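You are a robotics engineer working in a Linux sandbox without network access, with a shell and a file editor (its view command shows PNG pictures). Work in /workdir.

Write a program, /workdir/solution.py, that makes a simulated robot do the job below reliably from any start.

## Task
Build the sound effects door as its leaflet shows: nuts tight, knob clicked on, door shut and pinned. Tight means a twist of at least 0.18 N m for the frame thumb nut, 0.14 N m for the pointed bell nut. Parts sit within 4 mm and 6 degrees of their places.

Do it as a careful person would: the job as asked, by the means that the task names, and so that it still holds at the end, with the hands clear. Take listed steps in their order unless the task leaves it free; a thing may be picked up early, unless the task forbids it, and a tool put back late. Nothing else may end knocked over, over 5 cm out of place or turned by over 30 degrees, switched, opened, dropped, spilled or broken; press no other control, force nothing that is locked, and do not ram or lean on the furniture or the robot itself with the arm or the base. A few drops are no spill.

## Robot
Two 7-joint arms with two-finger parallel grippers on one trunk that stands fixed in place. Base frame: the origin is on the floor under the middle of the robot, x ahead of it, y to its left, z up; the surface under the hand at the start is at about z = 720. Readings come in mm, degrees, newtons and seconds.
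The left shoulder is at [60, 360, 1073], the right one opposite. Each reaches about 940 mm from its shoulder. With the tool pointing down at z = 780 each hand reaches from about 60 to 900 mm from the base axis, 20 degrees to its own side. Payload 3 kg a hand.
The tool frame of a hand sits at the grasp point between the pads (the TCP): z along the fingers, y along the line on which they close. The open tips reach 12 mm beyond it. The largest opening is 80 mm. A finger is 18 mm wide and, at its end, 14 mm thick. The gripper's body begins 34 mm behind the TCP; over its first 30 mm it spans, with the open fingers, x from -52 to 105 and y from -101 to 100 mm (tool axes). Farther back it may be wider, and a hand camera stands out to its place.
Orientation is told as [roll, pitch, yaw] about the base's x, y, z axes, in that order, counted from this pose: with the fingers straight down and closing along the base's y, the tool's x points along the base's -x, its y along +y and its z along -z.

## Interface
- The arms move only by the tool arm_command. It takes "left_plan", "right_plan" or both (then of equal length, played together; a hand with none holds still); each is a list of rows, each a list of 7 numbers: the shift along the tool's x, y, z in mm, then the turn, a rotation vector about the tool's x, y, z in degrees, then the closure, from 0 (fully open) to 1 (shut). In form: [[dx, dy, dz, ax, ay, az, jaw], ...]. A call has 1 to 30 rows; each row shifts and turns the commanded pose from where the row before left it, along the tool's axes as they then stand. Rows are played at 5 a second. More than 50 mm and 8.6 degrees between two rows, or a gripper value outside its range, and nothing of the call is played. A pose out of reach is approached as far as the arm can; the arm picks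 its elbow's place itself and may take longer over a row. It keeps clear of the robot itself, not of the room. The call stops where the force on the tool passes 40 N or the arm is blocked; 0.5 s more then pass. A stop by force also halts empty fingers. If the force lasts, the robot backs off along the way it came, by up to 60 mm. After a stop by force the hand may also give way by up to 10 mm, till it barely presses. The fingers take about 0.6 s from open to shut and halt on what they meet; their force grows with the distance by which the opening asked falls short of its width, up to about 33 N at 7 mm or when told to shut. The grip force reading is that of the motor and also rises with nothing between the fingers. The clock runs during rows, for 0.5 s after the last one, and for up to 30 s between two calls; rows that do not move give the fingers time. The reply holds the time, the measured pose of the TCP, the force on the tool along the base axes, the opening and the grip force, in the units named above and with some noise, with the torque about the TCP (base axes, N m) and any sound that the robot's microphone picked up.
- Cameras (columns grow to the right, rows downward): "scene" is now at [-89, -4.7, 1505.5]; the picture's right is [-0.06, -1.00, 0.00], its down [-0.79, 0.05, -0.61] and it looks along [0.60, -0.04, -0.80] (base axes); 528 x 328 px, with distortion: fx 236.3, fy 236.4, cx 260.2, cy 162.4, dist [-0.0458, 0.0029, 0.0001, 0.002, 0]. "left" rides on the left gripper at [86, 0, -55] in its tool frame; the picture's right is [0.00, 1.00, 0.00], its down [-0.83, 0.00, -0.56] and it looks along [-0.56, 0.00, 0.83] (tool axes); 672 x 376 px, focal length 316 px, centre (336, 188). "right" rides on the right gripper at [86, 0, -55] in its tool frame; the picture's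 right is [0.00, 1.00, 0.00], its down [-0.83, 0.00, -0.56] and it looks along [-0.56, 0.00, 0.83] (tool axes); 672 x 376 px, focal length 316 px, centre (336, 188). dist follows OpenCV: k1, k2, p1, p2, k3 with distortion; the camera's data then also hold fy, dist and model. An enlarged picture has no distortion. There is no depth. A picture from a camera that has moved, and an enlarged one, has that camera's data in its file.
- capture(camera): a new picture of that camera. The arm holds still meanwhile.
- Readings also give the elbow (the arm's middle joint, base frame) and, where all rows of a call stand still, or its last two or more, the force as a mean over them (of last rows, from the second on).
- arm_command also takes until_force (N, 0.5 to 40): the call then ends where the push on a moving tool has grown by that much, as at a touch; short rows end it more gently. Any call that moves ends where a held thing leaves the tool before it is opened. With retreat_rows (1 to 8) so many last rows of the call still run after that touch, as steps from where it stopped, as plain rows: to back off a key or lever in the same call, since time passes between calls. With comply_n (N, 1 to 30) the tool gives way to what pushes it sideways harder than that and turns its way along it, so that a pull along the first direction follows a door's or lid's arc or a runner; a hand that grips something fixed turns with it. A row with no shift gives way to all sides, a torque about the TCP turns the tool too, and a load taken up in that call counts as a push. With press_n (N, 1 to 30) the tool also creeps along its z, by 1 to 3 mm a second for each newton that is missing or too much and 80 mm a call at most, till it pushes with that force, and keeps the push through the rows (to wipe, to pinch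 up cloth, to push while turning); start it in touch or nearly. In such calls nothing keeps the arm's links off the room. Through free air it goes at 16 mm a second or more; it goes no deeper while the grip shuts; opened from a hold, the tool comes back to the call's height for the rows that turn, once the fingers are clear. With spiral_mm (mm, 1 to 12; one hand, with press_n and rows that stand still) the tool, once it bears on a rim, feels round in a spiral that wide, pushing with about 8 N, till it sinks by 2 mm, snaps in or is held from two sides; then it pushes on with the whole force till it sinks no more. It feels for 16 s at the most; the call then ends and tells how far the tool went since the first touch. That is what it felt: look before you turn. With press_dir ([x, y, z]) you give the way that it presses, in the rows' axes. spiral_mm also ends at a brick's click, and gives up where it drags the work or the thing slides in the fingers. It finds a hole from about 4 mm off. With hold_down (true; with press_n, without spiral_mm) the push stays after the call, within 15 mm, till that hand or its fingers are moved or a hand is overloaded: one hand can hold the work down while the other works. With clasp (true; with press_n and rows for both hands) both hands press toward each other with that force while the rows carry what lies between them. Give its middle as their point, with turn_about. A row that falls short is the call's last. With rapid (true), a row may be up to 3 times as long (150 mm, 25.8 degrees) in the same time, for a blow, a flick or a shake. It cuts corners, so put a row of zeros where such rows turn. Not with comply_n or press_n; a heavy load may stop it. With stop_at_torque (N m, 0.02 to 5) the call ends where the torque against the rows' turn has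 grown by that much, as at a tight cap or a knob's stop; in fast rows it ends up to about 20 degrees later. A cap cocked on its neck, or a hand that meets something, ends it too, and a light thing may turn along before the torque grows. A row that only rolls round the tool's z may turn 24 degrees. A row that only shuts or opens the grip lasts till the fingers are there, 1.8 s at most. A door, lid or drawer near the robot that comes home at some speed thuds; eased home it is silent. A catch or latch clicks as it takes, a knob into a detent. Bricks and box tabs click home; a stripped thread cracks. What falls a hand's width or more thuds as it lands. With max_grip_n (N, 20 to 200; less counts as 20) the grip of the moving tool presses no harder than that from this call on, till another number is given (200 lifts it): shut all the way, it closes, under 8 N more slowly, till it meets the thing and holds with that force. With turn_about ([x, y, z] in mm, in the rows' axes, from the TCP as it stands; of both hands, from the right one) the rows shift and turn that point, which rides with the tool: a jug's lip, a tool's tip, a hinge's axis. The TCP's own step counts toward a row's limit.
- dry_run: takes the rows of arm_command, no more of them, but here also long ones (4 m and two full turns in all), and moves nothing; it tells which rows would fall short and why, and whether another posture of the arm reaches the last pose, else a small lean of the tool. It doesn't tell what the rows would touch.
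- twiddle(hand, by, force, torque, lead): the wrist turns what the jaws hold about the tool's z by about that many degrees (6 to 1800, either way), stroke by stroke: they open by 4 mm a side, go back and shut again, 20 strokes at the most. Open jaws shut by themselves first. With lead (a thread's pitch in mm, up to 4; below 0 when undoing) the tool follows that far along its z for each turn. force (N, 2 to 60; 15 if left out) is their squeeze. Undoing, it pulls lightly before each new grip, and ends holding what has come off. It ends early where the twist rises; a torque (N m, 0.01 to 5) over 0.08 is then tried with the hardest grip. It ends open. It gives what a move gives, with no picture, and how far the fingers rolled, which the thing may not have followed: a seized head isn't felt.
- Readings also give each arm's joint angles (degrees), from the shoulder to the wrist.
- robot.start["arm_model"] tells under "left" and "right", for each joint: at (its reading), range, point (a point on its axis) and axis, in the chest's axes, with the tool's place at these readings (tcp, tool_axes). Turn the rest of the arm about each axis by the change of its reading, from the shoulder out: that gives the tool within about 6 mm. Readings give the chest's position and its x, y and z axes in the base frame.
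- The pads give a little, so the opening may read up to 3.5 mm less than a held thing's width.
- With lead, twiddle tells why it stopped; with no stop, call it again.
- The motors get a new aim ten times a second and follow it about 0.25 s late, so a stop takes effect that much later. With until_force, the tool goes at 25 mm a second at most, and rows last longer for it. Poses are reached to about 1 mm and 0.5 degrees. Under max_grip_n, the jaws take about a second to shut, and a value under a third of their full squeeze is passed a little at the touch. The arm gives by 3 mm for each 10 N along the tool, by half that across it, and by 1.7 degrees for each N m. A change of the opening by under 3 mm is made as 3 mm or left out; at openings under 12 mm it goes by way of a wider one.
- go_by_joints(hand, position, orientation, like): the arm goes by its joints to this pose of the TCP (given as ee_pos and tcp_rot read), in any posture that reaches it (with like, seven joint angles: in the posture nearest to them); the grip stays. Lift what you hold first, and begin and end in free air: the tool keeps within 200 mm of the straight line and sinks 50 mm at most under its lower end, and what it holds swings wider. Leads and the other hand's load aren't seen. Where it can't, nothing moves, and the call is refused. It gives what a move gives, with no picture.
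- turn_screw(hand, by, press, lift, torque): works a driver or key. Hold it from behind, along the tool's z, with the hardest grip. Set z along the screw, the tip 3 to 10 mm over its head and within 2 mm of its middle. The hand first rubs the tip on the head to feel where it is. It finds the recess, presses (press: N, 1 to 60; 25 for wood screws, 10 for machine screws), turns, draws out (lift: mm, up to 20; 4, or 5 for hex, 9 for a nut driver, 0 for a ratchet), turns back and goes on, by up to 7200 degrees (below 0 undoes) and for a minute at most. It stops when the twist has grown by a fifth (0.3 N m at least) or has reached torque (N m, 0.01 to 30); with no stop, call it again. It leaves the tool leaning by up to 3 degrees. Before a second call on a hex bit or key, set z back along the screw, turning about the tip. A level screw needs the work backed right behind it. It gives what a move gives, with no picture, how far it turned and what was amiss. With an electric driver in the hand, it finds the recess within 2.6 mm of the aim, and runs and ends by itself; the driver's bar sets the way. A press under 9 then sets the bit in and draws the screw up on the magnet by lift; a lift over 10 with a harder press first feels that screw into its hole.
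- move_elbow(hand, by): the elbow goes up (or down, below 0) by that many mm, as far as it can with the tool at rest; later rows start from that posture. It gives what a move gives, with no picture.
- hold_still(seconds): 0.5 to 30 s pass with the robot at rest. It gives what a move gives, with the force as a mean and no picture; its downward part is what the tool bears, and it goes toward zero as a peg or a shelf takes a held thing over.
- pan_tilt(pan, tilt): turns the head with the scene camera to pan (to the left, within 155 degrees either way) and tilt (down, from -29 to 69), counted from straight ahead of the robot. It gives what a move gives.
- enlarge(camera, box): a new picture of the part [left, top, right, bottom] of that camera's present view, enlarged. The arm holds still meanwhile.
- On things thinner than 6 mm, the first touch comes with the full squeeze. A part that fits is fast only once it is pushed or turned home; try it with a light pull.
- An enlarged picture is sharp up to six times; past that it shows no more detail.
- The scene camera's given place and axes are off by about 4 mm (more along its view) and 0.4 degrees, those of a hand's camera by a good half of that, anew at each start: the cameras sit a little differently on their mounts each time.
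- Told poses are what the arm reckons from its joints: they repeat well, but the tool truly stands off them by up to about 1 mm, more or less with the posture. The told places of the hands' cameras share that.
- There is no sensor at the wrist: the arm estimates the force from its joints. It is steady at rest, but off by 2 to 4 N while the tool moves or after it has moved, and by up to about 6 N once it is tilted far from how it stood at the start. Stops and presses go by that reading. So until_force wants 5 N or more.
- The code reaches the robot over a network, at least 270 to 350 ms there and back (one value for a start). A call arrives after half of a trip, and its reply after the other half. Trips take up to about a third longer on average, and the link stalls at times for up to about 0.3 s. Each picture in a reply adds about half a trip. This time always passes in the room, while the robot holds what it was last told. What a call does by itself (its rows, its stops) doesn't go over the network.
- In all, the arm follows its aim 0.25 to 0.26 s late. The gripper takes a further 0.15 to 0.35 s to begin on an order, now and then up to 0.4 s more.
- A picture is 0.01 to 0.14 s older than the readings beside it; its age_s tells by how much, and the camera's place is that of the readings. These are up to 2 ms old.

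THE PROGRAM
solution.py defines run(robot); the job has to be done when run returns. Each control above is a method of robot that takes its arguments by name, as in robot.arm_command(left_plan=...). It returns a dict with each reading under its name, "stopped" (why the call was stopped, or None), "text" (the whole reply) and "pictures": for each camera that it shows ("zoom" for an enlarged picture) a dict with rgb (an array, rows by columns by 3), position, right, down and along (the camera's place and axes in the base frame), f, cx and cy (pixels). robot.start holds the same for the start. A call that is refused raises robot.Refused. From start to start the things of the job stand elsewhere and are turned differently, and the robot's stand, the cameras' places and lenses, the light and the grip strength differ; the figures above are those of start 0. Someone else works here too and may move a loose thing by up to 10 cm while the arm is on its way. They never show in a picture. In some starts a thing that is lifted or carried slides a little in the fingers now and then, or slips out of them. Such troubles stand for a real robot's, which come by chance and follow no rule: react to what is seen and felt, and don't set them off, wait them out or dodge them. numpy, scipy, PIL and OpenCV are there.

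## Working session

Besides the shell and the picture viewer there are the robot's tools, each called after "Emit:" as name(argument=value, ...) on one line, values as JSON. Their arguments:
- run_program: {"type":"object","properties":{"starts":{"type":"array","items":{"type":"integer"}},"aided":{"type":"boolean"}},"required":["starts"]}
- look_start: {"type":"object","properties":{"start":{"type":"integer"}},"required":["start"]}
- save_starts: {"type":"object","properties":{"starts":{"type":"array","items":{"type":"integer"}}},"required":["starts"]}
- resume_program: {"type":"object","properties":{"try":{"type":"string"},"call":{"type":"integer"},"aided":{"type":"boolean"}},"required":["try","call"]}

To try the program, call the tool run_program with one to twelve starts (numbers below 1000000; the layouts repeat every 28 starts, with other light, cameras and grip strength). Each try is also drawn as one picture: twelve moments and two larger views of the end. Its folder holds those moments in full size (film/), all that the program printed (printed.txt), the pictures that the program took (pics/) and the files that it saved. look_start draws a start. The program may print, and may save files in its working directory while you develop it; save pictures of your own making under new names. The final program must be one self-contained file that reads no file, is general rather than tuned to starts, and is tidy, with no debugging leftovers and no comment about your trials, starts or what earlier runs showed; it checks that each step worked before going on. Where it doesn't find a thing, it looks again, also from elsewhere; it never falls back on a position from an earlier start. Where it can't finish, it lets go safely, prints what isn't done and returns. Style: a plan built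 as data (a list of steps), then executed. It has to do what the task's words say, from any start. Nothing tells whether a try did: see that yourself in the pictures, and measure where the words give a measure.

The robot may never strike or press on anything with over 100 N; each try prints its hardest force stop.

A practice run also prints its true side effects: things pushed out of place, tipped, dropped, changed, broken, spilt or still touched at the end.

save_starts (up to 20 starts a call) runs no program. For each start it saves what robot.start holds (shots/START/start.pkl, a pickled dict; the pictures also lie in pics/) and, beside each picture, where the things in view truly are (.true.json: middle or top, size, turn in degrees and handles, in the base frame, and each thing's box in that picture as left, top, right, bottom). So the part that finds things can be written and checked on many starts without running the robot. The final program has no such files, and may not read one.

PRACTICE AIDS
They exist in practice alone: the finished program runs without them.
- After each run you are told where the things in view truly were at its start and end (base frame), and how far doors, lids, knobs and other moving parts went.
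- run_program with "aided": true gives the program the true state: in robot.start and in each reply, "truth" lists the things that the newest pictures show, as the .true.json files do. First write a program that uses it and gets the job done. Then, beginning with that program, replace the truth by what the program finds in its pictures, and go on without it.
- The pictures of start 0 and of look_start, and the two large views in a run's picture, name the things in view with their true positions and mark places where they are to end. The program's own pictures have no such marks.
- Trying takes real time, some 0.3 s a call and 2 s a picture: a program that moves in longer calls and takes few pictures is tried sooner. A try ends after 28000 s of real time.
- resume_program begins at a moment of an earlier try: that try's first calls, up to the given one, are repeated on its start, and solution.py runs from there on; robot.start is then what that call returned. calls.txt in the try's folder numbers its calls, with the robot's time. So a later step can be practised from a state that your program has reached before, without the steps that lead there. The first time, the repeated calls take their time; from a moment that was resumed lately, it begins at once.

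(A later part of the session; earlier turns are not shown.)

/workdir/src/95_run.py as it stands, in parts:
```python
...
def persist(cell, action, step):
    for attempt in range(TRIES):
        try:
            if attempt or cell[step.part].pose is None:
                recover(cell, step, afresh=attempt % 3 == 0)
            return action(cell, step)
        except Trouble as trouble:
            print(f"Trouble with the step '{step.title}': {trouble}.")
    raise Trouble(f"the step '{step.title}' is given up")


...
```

```bash
cd /workdir; cut -c1-200 runs/029_start22/log.txt | sed -n '21,62p'; grep -n "Trouble" runs/029_start22/log.txt | cut -c1-150 | sed 's/Trouble with the step//' | awk '{$1="";print}' | uniq -c | head -20
```

```text
lenses [-0.8 -0.8 0.0 -0.1 0.0 0.1] [0.8 0.1 1.4 -0.1 0.0 0.1] [0.1 -3.7 -3.9 -0.1 0.2 0.1] clutter 2405
  fetch dome l35 1.2
  [60] m0 l2 dome 0.92 
  [62] arm_command left F=[0.3, -1.4, 0.6] z=740.4 w=58.9 stopped=stopped in row 7 (left hand): the force on the tool changed by as much as was asked; the commanded pose now li
[63] Trouble with the step 'put the dome on': the left hand has not got the dome.
== recover 63 call 63 t=200 cpu=80
  [75] m1 s1 plinth 0.98 
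  fetch dome l45 1.7
  [79] m2 l2 dome 0.91 
  [81] arm_command left F=[1.3, -1.1, -2.5] z=761.8 w=58.9 stopped=stopped in row 3 (left hand): the force on the tool changed by as much as was asked; the commanded pose now li
[82] Trouble with the step 'put the dome on': the left hand has not got the dome.
== recover 82 call 82 t=247 cpu=97
  [94] m3 s1 plinth 0.96 
  fetch dome l35 2.0
  [98] m4 l2 dome 0.94 
  [100] arm_command left F=[1.3, 0.5, -1.3] z=737.7 w=58.9 stopped=stopped in row 7 (left hand): the force on the tool changed by as much as was asked; the commanded pose now li
[101] Trouble with the step 'put the dome on': the left hand has not got the dome.
== recover 101 call 101 t=293 cpu=112
  [113] m5 s1 plinth 0.97 
  fetch dome l45 2.3
  [117] m6 l2 dome 0.86 
  [119] arm_command left F=[1.7, -0.1, -3.0] z=755.5 w=58.9 stopped=stopped in row 4 (left hand): the force on the tool changed by as much as was asked; the commanded pose now li
[120] Trouble with the step 'put the dome on': the left hand has not got the dome.
== recover 120 call 120 t=338 cpu=127
  [132] m7 s1 plinth 0.98 
  fetch dome l45 2.7
  [136] m8 l2 dome 0.81 [-5.6 -3.7 0.1 0.0 0.0 0.2] 
  [138] arm_command left F=[0.6, -0.9, -2.7] z=755.1 w=58.9 stopped=stopped in row 4 (left hand): the force on the tool changed by as much as was asked; the commanded pose now li
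[139] Trouble with the step 'put the dome on': the left hand has not got the dome.
== recover 139 call 139 t=377 cpu=137
  [151] m9 s1 plinth 0.99 
  fetch dome l35 3.3
  [155] m10 l2 dome 0.25 UNSEEN
[155] Trouble with the step 'put the dome on': the dome is not where it was.
== recover 155 call 155 t=416 cpu=152
  [167] m11 s1 plinth 0.96 
  [177] f20 scene dome 0.71/0.52 [915.9 153.8 729.6] [917.0, 153.0, 729.0] yaw -168.0 tilt 0
  [181] f21 left dome 0.66/0.52 [917.1 153.7 729.1] [917.0, 153.0, 729.0] yaw -168.0 tilt 0
  [184] f22 left dome 0.84/0.72 [917.3 153.2 730.4] [917.0, 153.0, 729.0] yaw -168.0 tilt 0
  [185] x0 EXAMINE dome 0.67 rest [917.2 153.7 729.4] up [-0. -0.  1.] | rival 0.50 rest [913.1 156.3 727.8] up [-0.  0. -1.] | true [917.0, 153.0, 729.0] yaw -168.0 tilt 0 8s
  [188] f23 left dome 0.33/0.29 [950.7 78.3 734.3] [917.0, 153.0, 729.0] yaw -168.0 tilt 0
  [193] f24 left dome 0.19/0.00 [954.7 109.1 769.6] [917.0, 153.0, 729.0] yaw -168.0 tilt 0
      5  'put the dome on': the left hand has not got the dome.
      1  'put the dome on': the dome is not where it was.
      1  'tighten the bell nut': the right arm was stopped: stopped in row 10 (right hand): the held thing left the tool; the co
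      2  'tighten the bell nut': the left hand has not got the bell nut.
      1  'stand the hinge post in its socket': the hinge post is not where it was.
      1  'stand the hinge post in its socket': the left arm was stopped: stopped in row 7 (left hand): the held thing left the
      1  'pin the door': the left hand has not got the pin.
      1  'tighten a thumb nut on the hinge post': the first nut is not home.
      8  'put the dome on': no hand reaches the dome.
```

```bash
cd /workdir && ls && wc -l src/* && cat build.sh && cat dev/harness.py
```

```text
__pycache__
build.sh
dev
dev.pkl
log.txt
mont.py
pics
pk.py
runs
shots
solution.py
src
src_bak_a
src_bak_b
src_bak_c
src_bak_d
start0
truthtab.py
v
    16 src/00_head.py
    79 src/10_geometry.py
   151 src/20_shapes.py
   201 src/30_parts.py
    74 src/40_picture.py
   132 src/45_fit.py
   233 src/47_find.py
   197 src/50_kinematics.py
   126 src/55_grips.py
   223 src/60_arm.py
   151 src/70_cell.py
   347 src/75_choice.py
   229 src/77_survey.py
   284 src/80_skills.py
   115 src/85_actions.py
    66 src/90_plan.py
    90 src/95_run.py
  2714 total
#!/bin/bash
cd /workdir; cat src/*.py > solution.py
if [ "$1" == "dev" ]; then shift; cat dev/harness.py "$@" >> solution.py; fi
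python3 -m py_compile solution.py; python3 -m pyflakes solution.py 2>/dev/null | grep -v "redefinition\|imported but" | head


# ======== development harness
import pickle, time, zlib, base64, os, traceback, builtins
np.set_printoptions(precision=2,suppress=True,linewidth=170)
RESUME=None
LOG=[]; HEAD=[]
def log(*a): LOG.append(' '.join(map(str,a)))
def head(*a): log(*a); HEAD.append(' '.join(map(str,a)))
class Logged:
    def __init__(s,robot,n=0):
        s._r=robot; s.start=robot.start; s.Refused=robot.Refused; s.log=[]; s.n=n; s.truth={}; s.clock=0; s.note(robot.start)
    def note(s,r):
        s.clock=r.get('clock',s.clock)
        if r.get('truth'): s.last_truth=r['truth']
        for t in r.get('truth') or []:
            k=t['name']
            if k=='frame thumb nut':
                s.nuts=[q for q in getattr(s,'nuts',[]) if np.linalg.norm(np.subtract(q['centre'],t['centre']))>20]+[t]
            s.truth[k]=t
    def __getattr__(s,n):
        if n in('nuts','last_truth'): raise AttributeError(n)
        def f(**kw):
            s.n+=1
            try: r=getattr(s._r,n)(**kw)
            except s._r.Refused as e:
                head(f'  [{s.n}] REFUSED {n}: {e}'); raise
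            s.log.append((s.n,n,kw,{k:v for k,v in r.items() if k not in('pictures',)})); s.note(r)
            extra=[l for l in r.get('text','').split('\n') if not l.startswith(('left_','right_','clock','chest','head pan','stops so far','left joints allow','right joints allow'))]
            if n not in('capture','enlarge') and (extra or r.get('stopped') or 'until_force' in kw):
                h='left' if 'left_plan' in kw or kw.get('hand')=='left' else 'right'
                if extra or r.get('stopped') or np.linalg.norm(r[h+'_ft_force'])>5: log(f'  [{s.n}] {n} {h} F={r[h+"_ft_force"]} z={r[h+"_ee_pos"][2]} w={r[h+"_grip_width"]} stopped={(r.get("stopped") or "").replace("the force on the tool changed by as much as until_force asks","TOUCH")[:110]}',*[e for e in extra if str(r.get('stopped')) not in e])
            return r
        return f
TRUE={'door plinth':'plinth','hinge post':'hinge post','latch post':'latch post','small door':'door','lintel':'lintel','bell dome':'dome','locking pin':'pin','china door knob':'knob','frame thumb nut':'nut','pointed bell nut':'bell nut','slotted door rest':'door rest','door leaflet':'leaflet','pin block':'pin block'}
def true_poses(things):
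    out={}
    for t in things:
        n=TRUE.get(t['name'])
        if n is None: continue
        x,y,z=t['centre']; T=shift(x,y,720)@turn(Z,t['yaw'])
        if n=='nut': n='second nut' if 'first nut' in out else 'first nut'
        if n=='door': T=T@shift(-2.2,11,0)
        if n=='pin': T=T@turn(Z,90)
        out[n]=T@LAID_OUT['thumb nut' if n.endswith('t nut') or n.endswith('d nut') else n]
    return out
def hull_bare(cell):
    from scipy.spatial import Delaunay
    D=Delaunay(np.vstack([t.points()[::10,:2] for t in cell.known()]))
    cell.table=Table.__new__(Table); cell.table.clutter=np.zeros((0,3)); cell.table.margin=lambda p:np.where(D.find_simplex(p[...,:2])>=0,100,0)
def wtxt(w): return '>'.join(f'{s.arm.side[0]}{s.grip.tilt:.0f}'+(f'@{s.grip.tool[2,3]:.0f}' if s.grip.tool[2,3]>40 or s.grip.tool[2,3]<0 else '') for s in (w.stands if w.meetings else w.stands[:1]))+f' {w.cost:.1f}'
THING_KEYS=('shape','skin','symmetries','fitted_by','body')
def get_state(c):
    return dict(things={n:({k:v for k,v in t.__dict__.items() if k not in THING_KEYS},t.fitted_by and PLAN.index(t.fitted_by)) for n,t in c.things.items()},
                arms=[(a.jaw,a.lens,a.load and a.load.name,a.in_hand,a.grip and a.grip.tool) for a in c.arms],
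                readings={k:v for k,v in c.readings.items() if k not in('pictures','truth','text')},n=c.robot.n,
                table=c.table and (c.table.clutter,c.table.margins),
                extra={k:v for k,v in c.__dict__.items() if k not in('robot','readings','arms','things','table','done')},ndone=len(c.done))
def set_state(c,S):
    for n,(d,k) in S['things'].items(): c[n].__dict__.update(d); c[n].fitted_by=None if k is None else PLAN[k]
    for a,(j,l,n,h,g) in zip(c.arms,S['arms']):
        a.jaw,a.lens,a.load,a.in_hand=j,l,n and c[n],h
        if n: a.grip=min(grips_for(c[n].kind),key=lambda q:np.abs(q.tool-g).sum())
    if S['table']:
        t=c.table=Table.__new__(Table); t.clutter,t.margins=S['table']
        x,y=np.indices(t.CELLS)*t.CELL+t.CORNER[:,None,None]; t.grid=np.dstack([x,y,0*x+TABLE_Z])
    c.__dict__.update(S.get('extra',{})); c.done=PLAN[:S.get('ndone',0)]
def pack(p):
    d={k:v for k,v in p.__dict__.items() if k not in('_smooth','rgb') and not k.startswith('_')}; d['jpg']=cv2.imencode('.jpg',np.uint8(p.rgb),[1,97,cv2.IMWRITE_JPEG_SAMPLING_FACTOR,cv2.IMWRITE_JPEG_SAMPLING_FACTOR_444])[1]; return d
def unpack(d):
    p=Picture.__new__(Picture); p.__dict__.update(d); p.rgb=cv2.imdecode(d['jpg'],1); p._smooth={}; return p
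def fmt(d): return '['+' '.join('%.1f'%x for x in d)+']'
EXAMS=[]; MEAS=[]; STATES={}; FINDS=[]; CELL=[]
def wrap(owner,name):
    def deco(f):
        old=owner[name] if isinstance(owner,dict) else getattr(owner,name)
        new=lambda *a,**k:f(old,*a,**k)
        owner.__setitem__(name,new) if isinstance(owner,dict) else setattr(owner,name,new)
    return deco
def truth_of(c,name):
    k={v:k for k,v in TRUE.items()}.get(name)
    ts=[c.robot.truth[k]] if k in c.robot.truth else getattr(c.robot,'nuts',[])[-2:] if not k else []
    return ' '.join(f"{t['centre']} yaw {t['yaw']} tilt {t.get('tilt')}" for t in ts)
def instrument():
    g=globals(); last={}; packed={}
    @wrap(Cell,'attempt')
    def _(old,c,*a,**k):
        r=old(c,*a,**k); last['all'].append(r[1]); return r
    @wrap(Cell,'measure')
    def _(old,c,pictures,things,*a,**k):
        S=get_state(c); before=[t.pose for t in things]; hb=[c.holder(t) and c.holder(t).in_hand for t in things]; last['all']=[]
        r=old(c,pictures,things,*a,**k); sh=max(last['all'],key=sum)
        MEAS.append(dict(state=S,after=get_state(c),pictures=[pack(p) for p in pictures],things=[t.name for t in things],shares=sh))
        msg=[]
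        for t,b,h,s in zip(things,before,hb,sh):
            d=twist(c.holder(t).in_hand@inv(h)) if h is not None else twist(inv(b)@t.pose)
            if t is things[0] or s<.7 or np.abs(d).max()>1.5 and t.name in('plinth','door'):
                msg.append(f'{t.name}{"*" if h is not None else ""} {s:.2f}'+(' '+fmt(d) if np.abs(d).max()>.95 else ''))
        log(f'  [{c.robot.n}] m{len(MEAS)-1} {pictures[0].camera[0]}{len(pictures)}',' | '.join(msg),'UNSEEN' if r else '')
        return r
    @wrap(g,'sightings')
    def _(old,c,search,t,rests,middle,radius,lean=0):
        S=get_state(c); r=old(c,search,t,rests,middle,radius,lean); p=search.picture
        if id(p) not in packed: packed[id(p)]=(p,pack(p))
        FINDS.append(dict(state=S,pic=packed[id(p)][1],lens=p.lens,thing=t.name,rests=rests,middle=middle,radius=radius,lean=lean,found=r[:4],truth=getattr(c.robot,'last_truth',None)))
        o=[s for s,P,_ in r if P is not None and r[0][1] is not None and (gap(P,r[0][1])[0]>10 or t.kind in('plinth','door','pin') and angle_between(P[:3,0]+P[:3,2],r[0][1][:3,0]+r[0][1][:3,2])>20)]
        log(f'  [{c.robot.n}] f{len(FINDS)-1} {p.camera} {t.name} {r[0][0]:.2f}/{max(o,default=0):.2f}',r[0][1] is not None and fmt(apply(r[0][1],t.skin).mean(axis=0)),truth_of(c,t.name)); return r
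    @wrap(g,'fetch')
    def _(old,c,part,way): log(f'  fetch {part.name} {wtxt(way)}'); return old(c,part,way)
    @wrap(Arm,'travel')
    def _(old,a,goal,*x,**k):
        old(a,goal,*x,**k); cl=a.cell.room().clearance(a.link_solids(a.joints),60)[0]
        if cl<25: log('  links clear',cl.round(),'dev',(a.joints-goal).round())
    @wrap(Fitting,'enter')
    def _(old,f,*a):
        r=old(f,*a); log('  height %.1f'%f.height()); return r
    @wrap(g,'persist')
    def _(old,c,action,st):
        label=action.__name__.split('_')[0]+' '+st.part
        if RESUME and label in RESUME_DONE and action is not bring_within_reach: return
        if RESUME and action is bring_within_reach and 'fit '+st.part in RESUME_DONE: return
        mark(c,label); first=[RESUME and RESUME_STATE.pop('recover',0)]
        def act(c,st):
            if first.pop() if first else 0: raise Trouble('resumed')
            return action(c,st)
        old(c,act,st); DONE.append(label)
        if action is fit_part: log('  seat error',fmt(twist(inv(st.seat(c))@c[st.part].pose)),truth_of(c,st.part))
    @wrap(g,'recover')
    def _(old,c,*a,**k):
        mark(c,f'recover {c.robot.n}'); return old(c,*a,**k)
    @wrap(g,'find_kit')
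    def _(old,c):
        CELL.append(c)
        if RESUME: set_state(c,RESUME_STATE); c.done=[]; g['choose_ajar']=lambda c:0; return
        old(c); log('lenses',*[fmt(twist(inv(LENS)@a.lens)) for a in c.arms],fmt(twist(c.scene_lens)),'clutter',len(c.table.clutter))
    @wrap(g,'weigh')
    def _(old,c,t,pose,rest,pictures,searches):
        r=old(c,t,pose,rest,pictures,searches); last.setdefault('cases',[]).append(r); last['pics']=pictures; return r
    @wrap(g,'examine')
    def _(old,c,t,pose):
        last['cases']=[]; last['pics']=[]; S=get_state(c); t0=time.process_time(); r=old(c,t,pose); cs=best_first(last['cases'])
        EXAMS.append(dict(state=S,after=get_state(c),thing=t.name,pose=pose,pictures=[pack(p) for p in last['pics']],cases=cs,truth=getattr(c.robot,'last_truth',None)))
        desc=lambda q:f"{q[0]:.2f} {'free' if q[2] is None else 'rest'} {fmt(apply(q[1],t.centre))} up {q[1][2,:3].round(2)}"
        rival=[q for q in cs if abs(q[1][2,2]-cs[0][1][2,2])>.3 or t.kind not in ROUND+('lintel',) and gap(q[1],cs[0][1])[1]>15]
        log(f'  [{c.robot.n}] x{len(EXAMS)-1} EXAMINE {t.name}',*map(desc,cs[:1]),'| rival',*map(desc,rival[:1]),'| true',truth_of(c,t.name),'%.0fs'%(time.process_time()-t0)); return r
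    g['print']=lambda *a:head(f'[{CELL[0].robot.n}]',*a)
DONE=[]; HOOKS=[]
def mark(c,label):
    STATES[label]={**get_state(c),'done':list(DONE)}
    if not label.startswith('bring'): log(f'== {label} call {c.robot.n} t={c.robot.clock:.0f} cpu={time.process_time():.0f}')
real_run=run
def run(robot):
    global RESUME_STATE,RESUME_DONE
    instrument(); r=Logged(robot); [h(robot) for h in HOOKS]
    if RESUME:
        S=RESUME_STATE=pickle.loads(zlib.decompress(base64.b64decode(RESUME))); RESUME_DONE=S['done']; DONE.extend(S['done']); r.n=S['n']
        r.start={**S['readings'],**robot.start,'arm_model':S['readings']['arm_model'],'pictures':{'scene':S['scene']}}
    try: real_run(r)
    except Exception: head(traceback.format_exc(-3))
    finally:
        if CELL: mark(CELL[0],'end')
        sc=dict(r.start['pictures']['scene']); sc['rgb']=np.zeros_like(sc['rgb'])
        pickle.dump(dict(meas=MEAS,states=STATES,log=r.log,finds=FINDS,exams=EXAMS,scene=sc),open('dev.pkl','wb'))
        open('log.txt','w').write('\n'.join(LOG)+'\n'); builtins.print('\n'.join(h[:150] for h in HEAD[-6:]))
```

```bash
cd /workdir && cat src/00_head* src/70_cell*
```

```text
"""Builds the sound effects door as its leaflet shows.

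Lengths are in mm and angles in degrees; poses are 4x4 matrices in the base frame.
Seen from the front of the finished door, a part's x points right, y back and z up.
"""
import contextlib
import functools
import itertools
from dataclasses import dataclass

import cv2
import numpy as np
from scipy.sparse.csgraph import dijkstra
from scipy.spatial import cKDTree
from scipy.spatial.transform import Rotation



# ---------------------------------------------------------------- the robot and its table

PADS = shift(0, 0, PAD_MIDDLE)
SLIDE_IN_HAND = (0.7, 0.3, 0.7, 0.7, 1.5, 0.7)
LOOSE_ON_TABLE = (6, 6, 0.7, 0.1, 0.1, 5)
FREE = (5, 5, 5, 5, 5, 5)
NEAR, WIDE, WIDEST = (1.5, 1.2, 0.8, 0.8), (5, 2.5, 1.2, 0.8), (12, 8, 5, 2.5, 1.2, 0.8)
SLIDES = (4, -4, 8, -8, 13, -13, 20, -20)
STANCE_ERROR = (1.2, 1.2, 1.2, 0.12, 0.12, 0.12)
NEARLY_SHUT = 2


class Cell:
    """The robot, the things on its table and what is known of where they are."""

    def __init__(self, robot):
        self.robot, self.readings = robot, dict(robot.start)
        self.arms = [Arm(self, side) for side in ("left", "right")]
        self.table, self.scene_lens, self.pan = None, np.eye(4), robot.start["head pan, tilt"][0]
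        self.done, self.ajar = [], NEARLY_SHUT
        self.things = {kind: Thing(kind, kind) for kind in SHAPES if kind != "thumb nut"}
        self.things.update({name: Thing(name, "thumb nut") for name in ("first nut", "second nut")})

    def __getitem__(self, name):
        return self.things[name]

    def call(self, control, **arguments):
        try:
            reply = getattr(self.robot, control)(**arguments)
        except self.robot.Refused as refusal:
            raise Trouble(f"{control} was refused: {refusal}") from None
        self.readings.update(reply)
        reply["stopped"] = reply.get("stopped") or next((key for key in reply if "out of reach" in key), None)
        for arm in self.arms:
            if arm.load:
                self.move(arm.load, arm.pose @ arm.in_hand)
        return reply

    def nudge(self, moves, rows=1):
        """Shifts the aims of both hands at once."""
        plans = {f"{arm.side}_plan": [[*(move @ arm.pose[:3, :3] / rows).tolist(), 0, 0, 0, arm.jaw]] * rows
                 for arm, move in moves.items()}
        return self.call("arm_command", **plans)

    def known(self):
        return [thing for thing in self.things.values() if thing.pose is not None]

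    def built(self):
        return [self["plinth"]] + [thing for thing in self.things.values() if thing.fitted_by]

    def companions(self, thing):
        """A thing, and what goes with it where someone moves it."""
        return {"plinth": self.built(), "door": [thing, self["door rest"]]}.get(thing.kind, [thing])

    def move(self, thing, pose):
        """Takes a thing to be at a pose, with all that is fitted to it."""
        for other in self.built()[1:]:
            if other.fitted_by.host == thing.name:
                self.move(other, pose @ inv(thing.pose) @ other.pose)
        thing.pose = pose

    def loose(self):
        return [thing for thing in self.known() if not thing.fitted_by and not self.holder(thing)]

    def holder(self, thing):
        return next((arm for arm in self.arms if arm.load is thing), None)

    def room(self, solids=(), without=()):
        """The things that no hand holds, and further solids that are given with many poses."""
        points = [thing.points() for thing in self.known() if not self.holder(thing) and thing not in without]
        points += [self.table.clutter] if self.table else []
        return Room(np.vstack(points + [skin(every(solids), 16.0), [[0, 0, 0]]]))

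    def robot_solids(self):
        return [solid for arm in self.arms for solid in single(arm.solids(arm.joints, loaded=False))]

    def enlarge(self, picture, point, across):
        """An enlarged picture that is about so many mm high round a point, if the point is in view."""
        local = apply(inv(picture.eye), point)
        if local[2] < 20 or not picture.shows(picture.pixels(local)):
            return []
        half = picture.size / 2 / np.clip(picture.size[1] * local[2] / (picture.f * across), 1.5, 6)
        middle = np.clip(picture.pixels(local) + 0.5, half, picture.size - half)
        reply = self.call("enlarge", camera=picture.camera, box=np.r_[middle - half, middle + half].tolist())
        return [Picture(reply["pictures"]["zoom"], picture.camera, picture.stance, picture.lens, picture.blockers)]

    def park(self):
        for arm in sorted(self.arms, key=lambda arm: -abs(arm.pose[1, 3])):
            arm.park()

    def overview(self, aside=0):
        """One sharp picture of all the table within reach, pieced together from enlargements of the scene."""
        self.park()
        self.call("pan_tilt", pan=self.pan + aside, tilt=48)
        scene, tiles = self.robot.start["pictures"]["scene"], []
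        half = np.array(scene["rgb"].shape[1::-1]) / 2 * scene["f"] / OVERVIEW_FOCUS
        for sight in map(np.array, itertools.product((0, -0.49, 0.49), (-0.12, 0.17, -0.41))):
            middle = sight * (1 + scene["dist"][0] * (sight @ sight)) * scene["f"] + (scene["cx"], scene["cy"])
            reply = self.call("enlarge", camera="scene", box=np.r_[middle - half, middle + half].tolist())
            tiles.append(reply["pictures"]["zoom"])
        return Picture(stitched(tiles), "scene", told_pose(tiles[0]), self.scene_lens, self.robot_solids())

    def chain(self, thing, chains, camera, doubt=1.0, slid=0):
        """The links of a thing's pose, with the freedoms that it has where it is."""
        if thing not in chains:
            arm, step = self.holder(thing), thing.fitted_by
            if arm:
                slide = np.multiply(SLIDE_IN_HAND, (doubt, 1, doubt, 1, doubt, 1))
                slide += 0 if camera == arm.side else STANCE_ERROR
                chains[thing] = [arm.pose, Unknown(PADS @ turn(Y, slid), slide), inv(PADS) @ arm.in_hand]
            elif step:
                pivot = Unknown(inv(self[step.host].pose) @ thing.pose @ shift(step.pivot), step.play)
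                chains[thing] = self.chain(self[step.host], chains, camera) + [pivot, inv(shift(step.pivot))]
            elif thing.rest is None:
                chains[thing] = [Unknown(thing.pose @ shift(thing.centre), FREE), shift(-thing.centre)]
            else:
                chains[thing] = [Unknown(thing.spot(), LOOSE_ON_TABLE), thing.rest]
        return chains[thing]

    def attempt(self, pictures, things, reaches, slid=0):
        """One fit of things to pictures: the things' chains and the shares of their edges that were found."""
        camera, chains, errors = pictures[0].camera, {}, {id(pictures[0].stance): np.eye(4)}
        views = [(picture, [picture.stance, errors.setdefault(id(picture.stance), Unknown(np.eye(4), STANCE_ERROR)),
                            picture.lens], picture.blockers, []) for picture in pictures]
        items = [(thing.shape, self.chain(thing, chains, camera, reaches[0] / 1.5, slid)) for thing in things]
        others = [solid for thing in self.known() if thing not in things for solid in thing.solids()]
        return chains, np.array(fit(views, items, others, reaches))

    def measure(self, pictures, things, needed=None, least=0.5):
        """Fits things to pictures, in the terms of the first picture's stance.

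        Returns the needed things that agree too little with the pictures; if there are any, nothing changes.
        """
        chains, shares = self.attempt(pictures, things, NEAR)
        wider = [(WIDE, 0, 0.97, shares.size), (WIDEST, 0, 0.6, shares.size)]
        wider += [(WIDE, slid, 0.8, 1) for slid in SLIDES if self.holder(things[0])]
        for reaches, slid, enough, count in wider:
            if shares[:count].min() < enough:
                other_chains, other_shares = self.attempt(pictures, things, reaches, slid)
                if other_shares.sum() > shares.sum() + (0.06 if slid else 0.02):
                    chains, shares = other_chains, other_shares
        unseen = [thing for thing, share in zip(things, shares) if share < least and thing in (needed or things)]
        if not unseen:
            moved = list(things) + (self.built() if self["plinth"] in chains else [])
            for thing, chain in [(thing, self.chain(thing, chains, pictures[0].camera)) for thing in moved]:
                thing.pose = chain_pose(chain)
                if self.holder(thing):
                    self.holder(thing).in_hand = chain_pose(chain[1:])
        return unseen
```

```bash
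cd /workdir && cat src/10_* src/20_* src/30_*
```

```text
# ---------------------------------------------------------------- geometry

X, Y, Z = np.eye(3)
TABLE_Z = 720.0
TOOL_DOWN = np.diag([-1.0, 1.0, -1.0, 1.0])
CHANCE = np.random.default_rng(0)


def unit(v):
    v = np.asarray(v, float)
    return v / np.maximum(np.linalg.norm(v, axis=-1, keepdims=True), 1e-12)


def dot(a, b):
    return np.einsum("...i,...i->...", a, b)


def frame(rotation=np.eye(3), position=(0, 0, 0)):
    pose = np.zeros(np.shape(rotation)[:-2] + (4, 4))
    pose[..., :3, :3], pose[..., :3, 3], pose[..., 3, 3] = rotation, position, 1
    return pose


def shift(*xyz):
    return frame(position=xyz[0] if len(xyz) == 1 else xyz)


def turn(axis, degrees):
    return frame(Rotation.from_rotvec(unit(axis) * degrees, degrees=True).as_matrix())


def inv(pose):
    return frame(pose[:3, :3].T, -pose[:3, :3].T @ pose[:3, 3])


def apply(pose, points):
    return np.asarray(points, float) @ pose[:3, :3].T + pose[:3, 3]


def apply_each(poses, points):
    """The points as each of many poses places them."""
    return np.float32(points) @ np.float32(poses[:, :3, :3].transpose(0, 2, 1)) + np.float32(poses[:, None, :3, 3])


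def twist(pose):
    """A pose as its shift and its rotation vector."""
    return np.r_[pose[:3, 3], Rotation.from_matrix(pose[:3, :3]).as_rotvec(degrees=True)]


def from_twist(six):
    return frame(Rotation.from_rotvec(six[..., 3:], degrees=True).as_matrix(), six[..., :3])


def gap(a, b):
    """The distance and the angle between two poses."""
    step = twist(inv(a) @ b)
    return np.linalg.norm(step[:3]), np.linalg.norm(step[3:])


def angle_between(a, b):
    return np.degrees(np.arccos(np.clip(dot(unit(a), unit(b)), -1, 1)))


def align(a, b):
    """The smallest turn that takes direction a to direction b."""
    axis = np.cross(a, b)
    if np.linalg.norm(axis) < 1e-9:
        axis = np.cross(a, X if abs(unit(a)[0]) < 0.9 else Y)
    return turn(axis, angle_between(a, b))


def heading(degrees):
    return np.array([np.cos(np.radians(degrees)), np.sin(np.radians(degrees)), 0.0])


def azimuth(v):
    return np.degrees(np.arctan2(v[1], v[0]))


# ---------------------------------------------------------------- shapes


class Shape:
    """A rigid thing made of boxes, turned bodies and flat outlines.

    An edge sample holds its point, its tangent, the normals of the two faces that
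    meet there, the radius by which it is rounded and whether it shows as a crease.
    A solid holds its pose, its half size and whether it is round about its z.
    """

    PITCH = 0.8

    def __init__(self):
        self.edges = np.zeros((0, 14))
        self.cones = []
        self.solids = []

    def _add(self, points, tangents, normal1, normal2, rounding, crease):
        columns = [points, tangents, normal1, normal2, [rounding, crease]]
        rows = [np.broadcast_to(c, (len(points), np.shape(c)[-1])) for c in columns]
        self.edges = np.vstack([self.edges, np.hstack(rows)])

    def line(self, a, b, normal1, normal2, rounding=0.0, crease=1.0):
        length = np.linalg.norm(b - a)
        if length > 2.0:
            along = np.arange(0.8, length - 0.7, self.PITCH)[:, None]
            self._add(a + along * unit(b - a), unit(b - a), normal1, normal2, rounding, crease)
        return self

    def box(self, low, high, rounding=0.0, at=np.eye(4), edges=True):
        low, high = np.array(low, float), np.array(high, float)
        pose, half = at @ shift((low + high) / 2), (high - low) / 2
        self.solids.append((pose, half, False))
        axes, inner = pose[:3, :3].T, half - rounding
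        for i, s, t in itertools.product(range(3 if edges else 0), (-1, 1), (-1, 1)):
            j, k = (i + 1) % 3, (i + 2) % 3
            middle = pose[:3, 3] + s * inner[j] * axes[j] + t * inner[k] * axes[k]
            self.line(middle - inner[i] * axes[i], middle + inner[i] * axes[i],
                      s * axes[j], t * axes[k], rounding, 0.4 if rounding else 1.0)
        return self

    def outline(self, low, high):
        """A flat rectangle that faces up or to the front."""
        low, high = np.array(low, float), np.array(high, float)
        normal = Z if low[2] == high[2] else -Y
        across = (high - low) * X
        corners = [low, low + across, high, high - across]
        for a, b in zip(corners, corners[1:] + corners[:1]):
            self.line(a, b, normal, normal)
        return self

    def ring(self, radius, height, normal1=(0, 1), normal2=(0, 1), at=np.eye(4), crease=1.0):
        """A circle round the z of at; the normals are given as (outward, upward)."""
        angles = np.linspace(0, 2 * np.pi, int(2 * np.pi * radius / self.PITCH) + 6, endpoint=False)
        out = np.c_[np.cos(angles), np.sin(angles), 0 * angles] @ at[:3, :3].T
        axis = at[:3, 2]
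        self._add(at[:3, 3] + radius * out + height * axis, np.cross(axis, out),
                  normal1[0] * out + normal1[1] * axis, normal2[0] * out + normal2[1] * axis, 0.0, crease)
        return self

    def lathe(self, profile, at=np.eye(4)):
        """A turned body; its profile of (radius, height) runs from the bottom up."""
        profile = np.array(profile, float)
        steps = np.diff(profile, axis=0)
        normals = [(0, -1), *unit(np.c_[steps[:, 1], -steps[:, 0]]), (0, 1)]
        for (radius, height), below, above in zip(profile, normals, normals[1:]):
            self.ring(radius, height, below, above, at, float(angle_between(below, above) > 55))
        for a, b, normal in zip(profile, profile[1:], normals[1:]):
            if b[1] - a[1] > 0.4:
                self.cones.append((at, a, b, normal))
                radius = (a[0] + b[0]) / 2
                half = np.array([radius, radius, (b[1] - a[1]) / 2])
                self.solids.append((at @ shift(0, 0, (a[1] + b[1]) / 2), half, True))
        return self

    def contour(self, eye):
        """Points, tangents, outward directions and weights of the edges that face the eye."""
        point, tangent, normal1, normal2 = (self.edges[:, i:i + 3] for i in (0, 3, 6, 9))
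        sight = unit(eye - point)
        facing1, facing2 = dot(normal1, sight), dot(normal2, sight)
        crease = (facing1 > 0) & (facing2 > 0)
        across = unit(np.cross(tangent, sight))
        across *= np.where(dot(across, normal1 + normal2) < 0, -1, 1)[:, None]
        point = point + self.edges[:, 12:13] * np.where(crease[:, None], unit(normal1 + normal2), across)
        weight = np.where(crease, self.edges[:, 13], 1.0) * (np.maximum(facing1, facing2) > 0.05)
        weight = weight * (np.abs(dot(tangent, sight)) < 0.97)
        found = [np.c_[point, tangent, weight][weight > 0]]
        for at, a, b, normal in self.cones:
            local = apply(inv(at), eye)
            cosine = (normal @ a - normal[1] * local[2]) / max(normal[0] * np.hypot(*local[:2]), 1e-9)
            length = np.linalg.norm(b - a)
            if abs(cosine) < 0.97 and length > 1.5:
                along = np.arange(0.5, length - 0.4, self.PITCH)[:, None] / length
                for side in (-1, 1):
                    out = heading(azimuth(local) + side * np.degrees(np.arccos(cosine)))
                    ends = apply(at, [a[0] * out + a[1] * Z, b[0] * out + b[1] * Z])
                    run = ends[1] - ends[0]
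                    found.append(np.c_[ends[0] + along * run, along * 0 + unit(run), along * 0 + 1])
        found = np.vstack(found)
        return found[:, :3], found[:, 3:6], found[:, 6]

    def placed(self, pose):
        return [(pose @ at, half, is_round) for at, half, is_round in self.solids]


def skin(solids, spacing=5.0):
    """Points all over the surfaces of some solids."""
    found = [np.zeros((0, 3))]
    for pose, half, is_round in solids:
        ticks = [np.linspace(-h, h, int(2 * h / spacing) + 2) for h in half]
        grid = np.stack(np.meshgrid(*ticks), axis=-1).reshape(-1, 3)
        grid = grid[np.any(np.abs(grid) >= half - 1e-6, axis=1)]
        if is_round:
            grid[:, :2] = unit(grid[:, :2]) * np.abs(grid[:, :2]).max(axis=1, keepdims=True)
        found.append(apply(pose, grid))
    return np.vstack(found)


def distance_to(local, half, is_round):
    """The distance of points, given in a solid's own axes, from that solid (below 0 inside)."""
    over = np.abs(local) - half
    if is_round:
        over = np.stack([np.hypot(local[..., 0], local[..., 1]) - half[0], over[..., 2]], axis=-1)
    return np.linalg.norm(np.maximum(over, 0), axis=-1) + np.minimum(over.max(axis=-1), 0)


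def hidden(points, eye, solids, grown=-0.45):
    """Which points a solid hides from the eye."""
    blocked = np.zeros(len(points), bool)
    rays = points - eye
    lengths = np.linalg.norm(rays, axis=1)
    for pose, half, is_round in solids:
        half = np.maximum(half + grown, 0.05)
        to_solid = pose[:3, 3] - eye
        near = np.flatnonzero(to_solid @ to_solid - (rays @ to_solid / lengths) ** 2 < half @ half)
        if not len(near):
            continue
        origin, ray = apply(inv(pose), eye), rays[near] @ pose[:3, :3] + 1e-9
        first, second = (-half - origin) / ray, (half - origin) / ray
        enter, leave = np.minimum(first, second), np.maximum(first, second)
        if is_round:
            a, b = dot(ray[:, :2], ray[:, :2]), ray[:, :2] @ origin[:2]
            square = b * b - a * (origin[:2] @ origin[:2] - half[0] ** 2)
            root = np.sqrt(np.maximum(square, 0))
            enter[:, :2], leave[:, :2] = ((-b - root) / a)[:, None], ((-b + root) / a)[:, None]
        enter, leave = enter.max(axis=1), leave.min(axis=1)
        blocked[near] |= (enter < leave) & (enter > 0) & (enter < 1)
    return blocked


# ---------------------------------------------------------------- the kit

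SOCKET_X, SOCKET_Y = 70.0, 16.1
PLINTH_HEIGHT, POST_HEIGHT, TENON_LENGTH, STUD_TOP = 40.0, 165.2, 32.0, 195.2
PINTLE = np.array([6.0, -22.5, 23.8])
KNUCKLE = np.array([-63.3, -14.55, 20.15])
HINGE_SPACING = 94.35
LATCH_EYE = np.array([-4.0, -27.9, 96.15])
HASP_EYE = np.array([66.35, -19.95, 101.5])
SPINDLE = shift(30.8, -7.85, 58.15) @ turn(X, 90)
DOOR_BACK = 13.85
DOOR_HEIGHT, LINTEL_HEIGHT, PILLAR_TOP, BELL_STUD_TOP = 157.0, 17.8, 39.3, 53.0
PIN_SHANK, PIN_LENGTH = 26.1, 42.0
DOME_SEAT, DOME_HEIGHT = 23.0, 18.4
LEAFLET_PAGE = shift(0, -94.2, 0) @ turn(X, -28.8)


def plinth_shape():
    shape = Shape().box((-115, -62.5, -38), (115, 62.5, 0), 1.4).outline((-45.1, -52.05, 0.5), (45.1, -21.9, 0.5))
    for x in (-SOCKET_X, SOCKET_X):
        shape.outline((x - 10, SOCKET_Y - 10, 0), (x + 10, SOCKET_Y + 10, 0))
    return shape


def post_shape():
    shape = Shape().box((-14, -14, 0), (14, 14, POST_HEIGHT), 1.0)
    shape.box((-9.9, -9.9, -TENON_LENGTH), (9.9, 9.9, 1), 1.0)
    return shape.lathe([(2.9, POST_HEIGHT), (2.9, STUD_TOP - 1.5), (1.7, STUD_TOP)])


def hinge_post_shape():
    shape = post_shape()
    for low, tip in ((0, 20.2), (HINGE_SPACING, 15.2)):
        at = shift(PINTLE + low * Z)
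        shape.box((-13, 7.15, -17), (6.9, 8.5, -0.9), at=at).box((-5.8, -4.9, -6.75), (5.8, 8.5, 0), 0.5, at)
        shape.lathe([(2.5, 0), (2.5, tip - 2), (1.3, tip)], at)
    return shape


def latch_post_shape():
    shape = post_shape().box((-23.1, -0.8, 3.8), (-13, 7, 161.4), 0.7).box((-13, -15, 74.3), (6.8, -14, 96.1))
    at = shift(LATCH_EYE)
    return shape.lathe([(7.75, -8.1), (7.75, 0)], at).ring(4.7, 0, at=at)


def door_shape():
    shape = Shape().box((-52.6, -6, 0), (52.6, 6, DOOR_HEIGHT), 0.7)
    for low in (0, HINGE_SPACING):
        at = shift(KNUCKLE + low * Z)
        shape.lathe([(6.2, 0), (6.2, 11)], at).ring(3.4, 11, at=at).box((13.3, 6.55, 0.8), (44.1, 9, 11.6), at=at)
    at = shift(HASP_EYE)
    shape.lathe([(7.8, -7), (7.8, 0)], at).ring(4.6, 0, at=at).box((26.7, -8, 92), (52, -5, 103.5))
    return shape.lathe([(11, -2.8), (11, 0)], SPINDLE).lathe([(2.75, 0), (2.75, 8.3), (1.75, 9.3)], SPINDLE)


def lintel_shape():
    shape = Shape().box((-98, -14, 0), (98, 14, LINTEL_HEIGHT))
    for x in (-SOCKET_X, SOCKET_X):
        shape.ring(3.8, LINTEL_HEIGHT, at=shift(x, 0, 0))
    shape.lathe([(6.8, LINTEL_HEIGHT), (6.8, PILLAR_TOP - 1), (5.8, PILLAR_TOP)])
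    return shape.lathe([(3, PILLAR_TOP), (3, BELL_STUD_TOP - 1.5), (2, BELL_STUD_TOP)]).ring(2, BELL_STUD_TOP)


def dome_shape():
    shape = Shape().lathe([(25, 0), (25, 9.2), (21.1, 14.8), (11.9, 18.4)]).ring(25, 9.2, (1, 0), (0.8, 0.6))
    return shape.ring(11.9, 18.4).ring(3.1, 18.4, crease=2.0)


def rest_shape():
    shape = Shape().box((-40, -30, 0), (40, 30, 7.2), 0.7)
    return shape.box((-40, -16.6, 7), (40, -6.85, 23.6), 0.7).box((-40, 6.85, 7), (40, 16.6, 23.6), 0.7)


def leaflet_shape():
    shape = Shape().box((-210, 0, 0), (210, 2, 300), at=LEAFLET_PAGE).box((65, -0.1, 12), (190, 0, 81), at=LEAFLET_PAGE)
    return shape.box((-200, 0, 0), (200, 2, 262), at=shift(0, 94, 0) @ turn(X, 10), edges=False)


SHAPES = {
    "plinth": plinth_shape(),
    "hinge post": hinge_post_shape(),
    "latch post": latch_post_shape(),
    "door": door_shape(),
    "lintel": lintel_shape(),
    "thumb nut": Shape().lathe([(7.7, 0), (7.7, 4.2)]).lathe([(12.9, 4.2), (12.9, 15)]).ring(3.05, 15),
    "bell nut": Shape().lathe([(10.75, 0), (10.75, 14.2), (6.7, 20.4), (0.9, 23.5)]),
    "dome": dome_shape(),
    "knob": Shape().lathe([(7.9, 0), (7.9, 12)]).lathe([(10, 12), (13.45, 13.7), (13.45, 22.5), (12.9, 23.8),
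                                                        (8.2, 26.5)]),
    "pin": Shape().lathe([(1.4, 0), (2.8, 4), (2.8, PIN_SHANK)]).lathe([(6.7, PIN_SHANK), (6.7, 40.5),
                                                                        (5.4, PIN_LENGTH)]),
    "door rest": rest_shape(),
    "pin block": Shape().box((-18, -18, 0), (18, 18, 30), 1.0).outline((-3.3, -3.3, 30), (3.3, 3.3, 30)),
    "leaflet": leaflet_shape(),
}
ROUND = ("thumb nut", "bell nut", "dome", "knob", "pin")


def resting(kind, up):
    """A part's pose over the spot of the table on which it rests with this direction up."""
    turned, edges = align(up, Z), SHAPES[kind].edges
    points = apply(turned, np.vstack([edges[:, :3] + edges[:, 12:13] * edges[:, i:i + 3] for i in (6, 9)]))
    low, high = points.min(axis=0), points.max(axis=0)
    return shift(-(low[0] + high[0]) / 2, -(low[1] + high[1]) / 2, -low[2]) @ turned


def on_table(x, y, yaw):
    return shift(x, y, TABLE_Z) @ turn(Z, yaw)


STABLE_UPS = {  # the directions that can point up as a part lies on a level top, the usual one first
    "hinge post": (-Y, X, -X, (0.69, 0.72, 0)),
    "latch post": (-Y, -X, (0.93, 0.36, 0), (0, 0.98, 0.21)),
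    "door": (-Y, (0.05, 1, 0)),
    "lintel": (Z, Y, (0.34, 0, -0.94)),
    "thumb nut": (Z, -Z, X),
    "bell nut": (Z, X, (0.84, 0, -0.55)),
    "dome": (Z, -Z),
    "knob": (Z, -Z, X, (0.93, 0, 0.38)),
    "pin": (X, -Z),
}
RESTS = {kind: [resting(kind, up) for up in ups] for kind, ups in STABLE_UPS.items()}
LAID_OUT = ({kind: RESTS.get(kind, [np.eye(4)])[0] for kind in SHAPES}
            | {"plinth": shift(0, 0, PLINTH_HEIGHT), "door": shift(0, 0, 8)})


class Thing:
    """A part of the kit, or something that stands beside it."""

    def __init__(self, name, kind):
        self.name, self.kind, self.shape = name, kind, SHAPES[kind]
        self.skin = skin(self.shape.solids, 10.0 if kind == "leaflet" else 4.0)
        self.size, self.centre = np.ptp(self.skin, axis=0).max(), self.skin.mean(axis=0)
        spins = 12 if kind in ROUND else {"lintel": 2, "pin block": 4}.get(kind, 1)
        self.symmetries = np.array([turn(Z, 360 * i / spins) for i in range(spins)])
        self.pose, self.rest = None, LAID_OUT[kind]
        self.last_seen = None
        self.fitted_by = None   # the step in which it was put in its place
        self.handy = False      # whether it lies where it can well be fitted from
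        self.fast = False       # whether it has been clicked on or turned tight
        self.faint = False      # whether it was once missed although it lay where it was thought to

    def body(self):
        """Some points within its painted body."""
        if self.kind == "leaflet":
            page = itertools.product(range(-200, 201, 40), [0], range(8, 190, 30))
            return apply(LEAFLET_PAGE, [(x, y, z) for x, y, z in page if x < 50 or z > 90])
        cores = [(at, np.maximum(half - 1.5, 0.1), is_round) for at, half, is_round in self.shape.solids if half[0] > 5]
        return np.random.default_rng(0).permutation(skin(cores, 3.0))[:60]

    def surround(self, rest):
        """Points round it at which the table shows as it rests on a spot."""
        if self.kind == "leaflet":
            beside = [(x, 0, z) for x in (-222, 222) for z in range(20, 150, 30)]
            return apply(LEAFLET_PAGE, beside + [(x, 0, -12) for x in range(-200, 201, 30)])
        outward = np.array([heading(side) for side in range(0, 360, 15)])
        outline = apply(rest, self.skin) * (1, 1, 0)
        rim = outline[np.argmax(outline @ outward.T, axis=0)] + 8 * outward
        lengths = np.r_[0, np.cumsum(np.linalg.norm(np.roll(rim, -1, axis=0) - rim, axis=1))]
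        evenly = np.linspace(0, lengths[-1], 25)[:-1]
        return np.transpose([np.interp(evenly, lengths, [*axis, axis[0]]) for axis in rim.T])

    def lose(self):
        self.last_seen, self.pose, self.fitted_by, self.handy = self.middle(), None, None, False

    def spot(self):
        """The spot of the table on which it rests."""
        ground = self.pose @ inv(self.rest)
        return on_table(*ground[:2, 3], azimuth(ground[:3, 0]))

    def rest_as_it_is(self):
        """Takes it to be loose, and to rest in its present pose on whatever is under it."""
        if self.kind in ROUND:
            self.pose = self.pose @ turn(Z, azimuth(self.pose[2]))
        self.fitted_by, self.rest = None, inv(on_table(*self.middle()[:2], 0)) @ self.pose

    def spin(self, symmetry):
        """Counts its axes anew; it stays as it is."""
        self.pose, self.rest = self.pose @ symmetry, self.rest @ symmetry

    def yaws(self, rest, step):
        """The turns about the vertical that make a difference to it as it rests."""
        if abs(rest[2, 2]) < 0.99:
            return np.arange(0, 360, step)
        return np.arange(0, 360 / len(self.symmetries), 90 if self.kind in ROUND else step)

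    @property
    def firm(self):
        """Whether it stays where it is when a part falls against it."""
        return self.kind not in RESTS or bool(self.fitted_by)

    def solids(self):
        return self.shape.placed(self.pose)

    def points(self):
        return apply(self.pose, self.skin)

    def middle(self):
        return apply(self.pose, self.centre)
```

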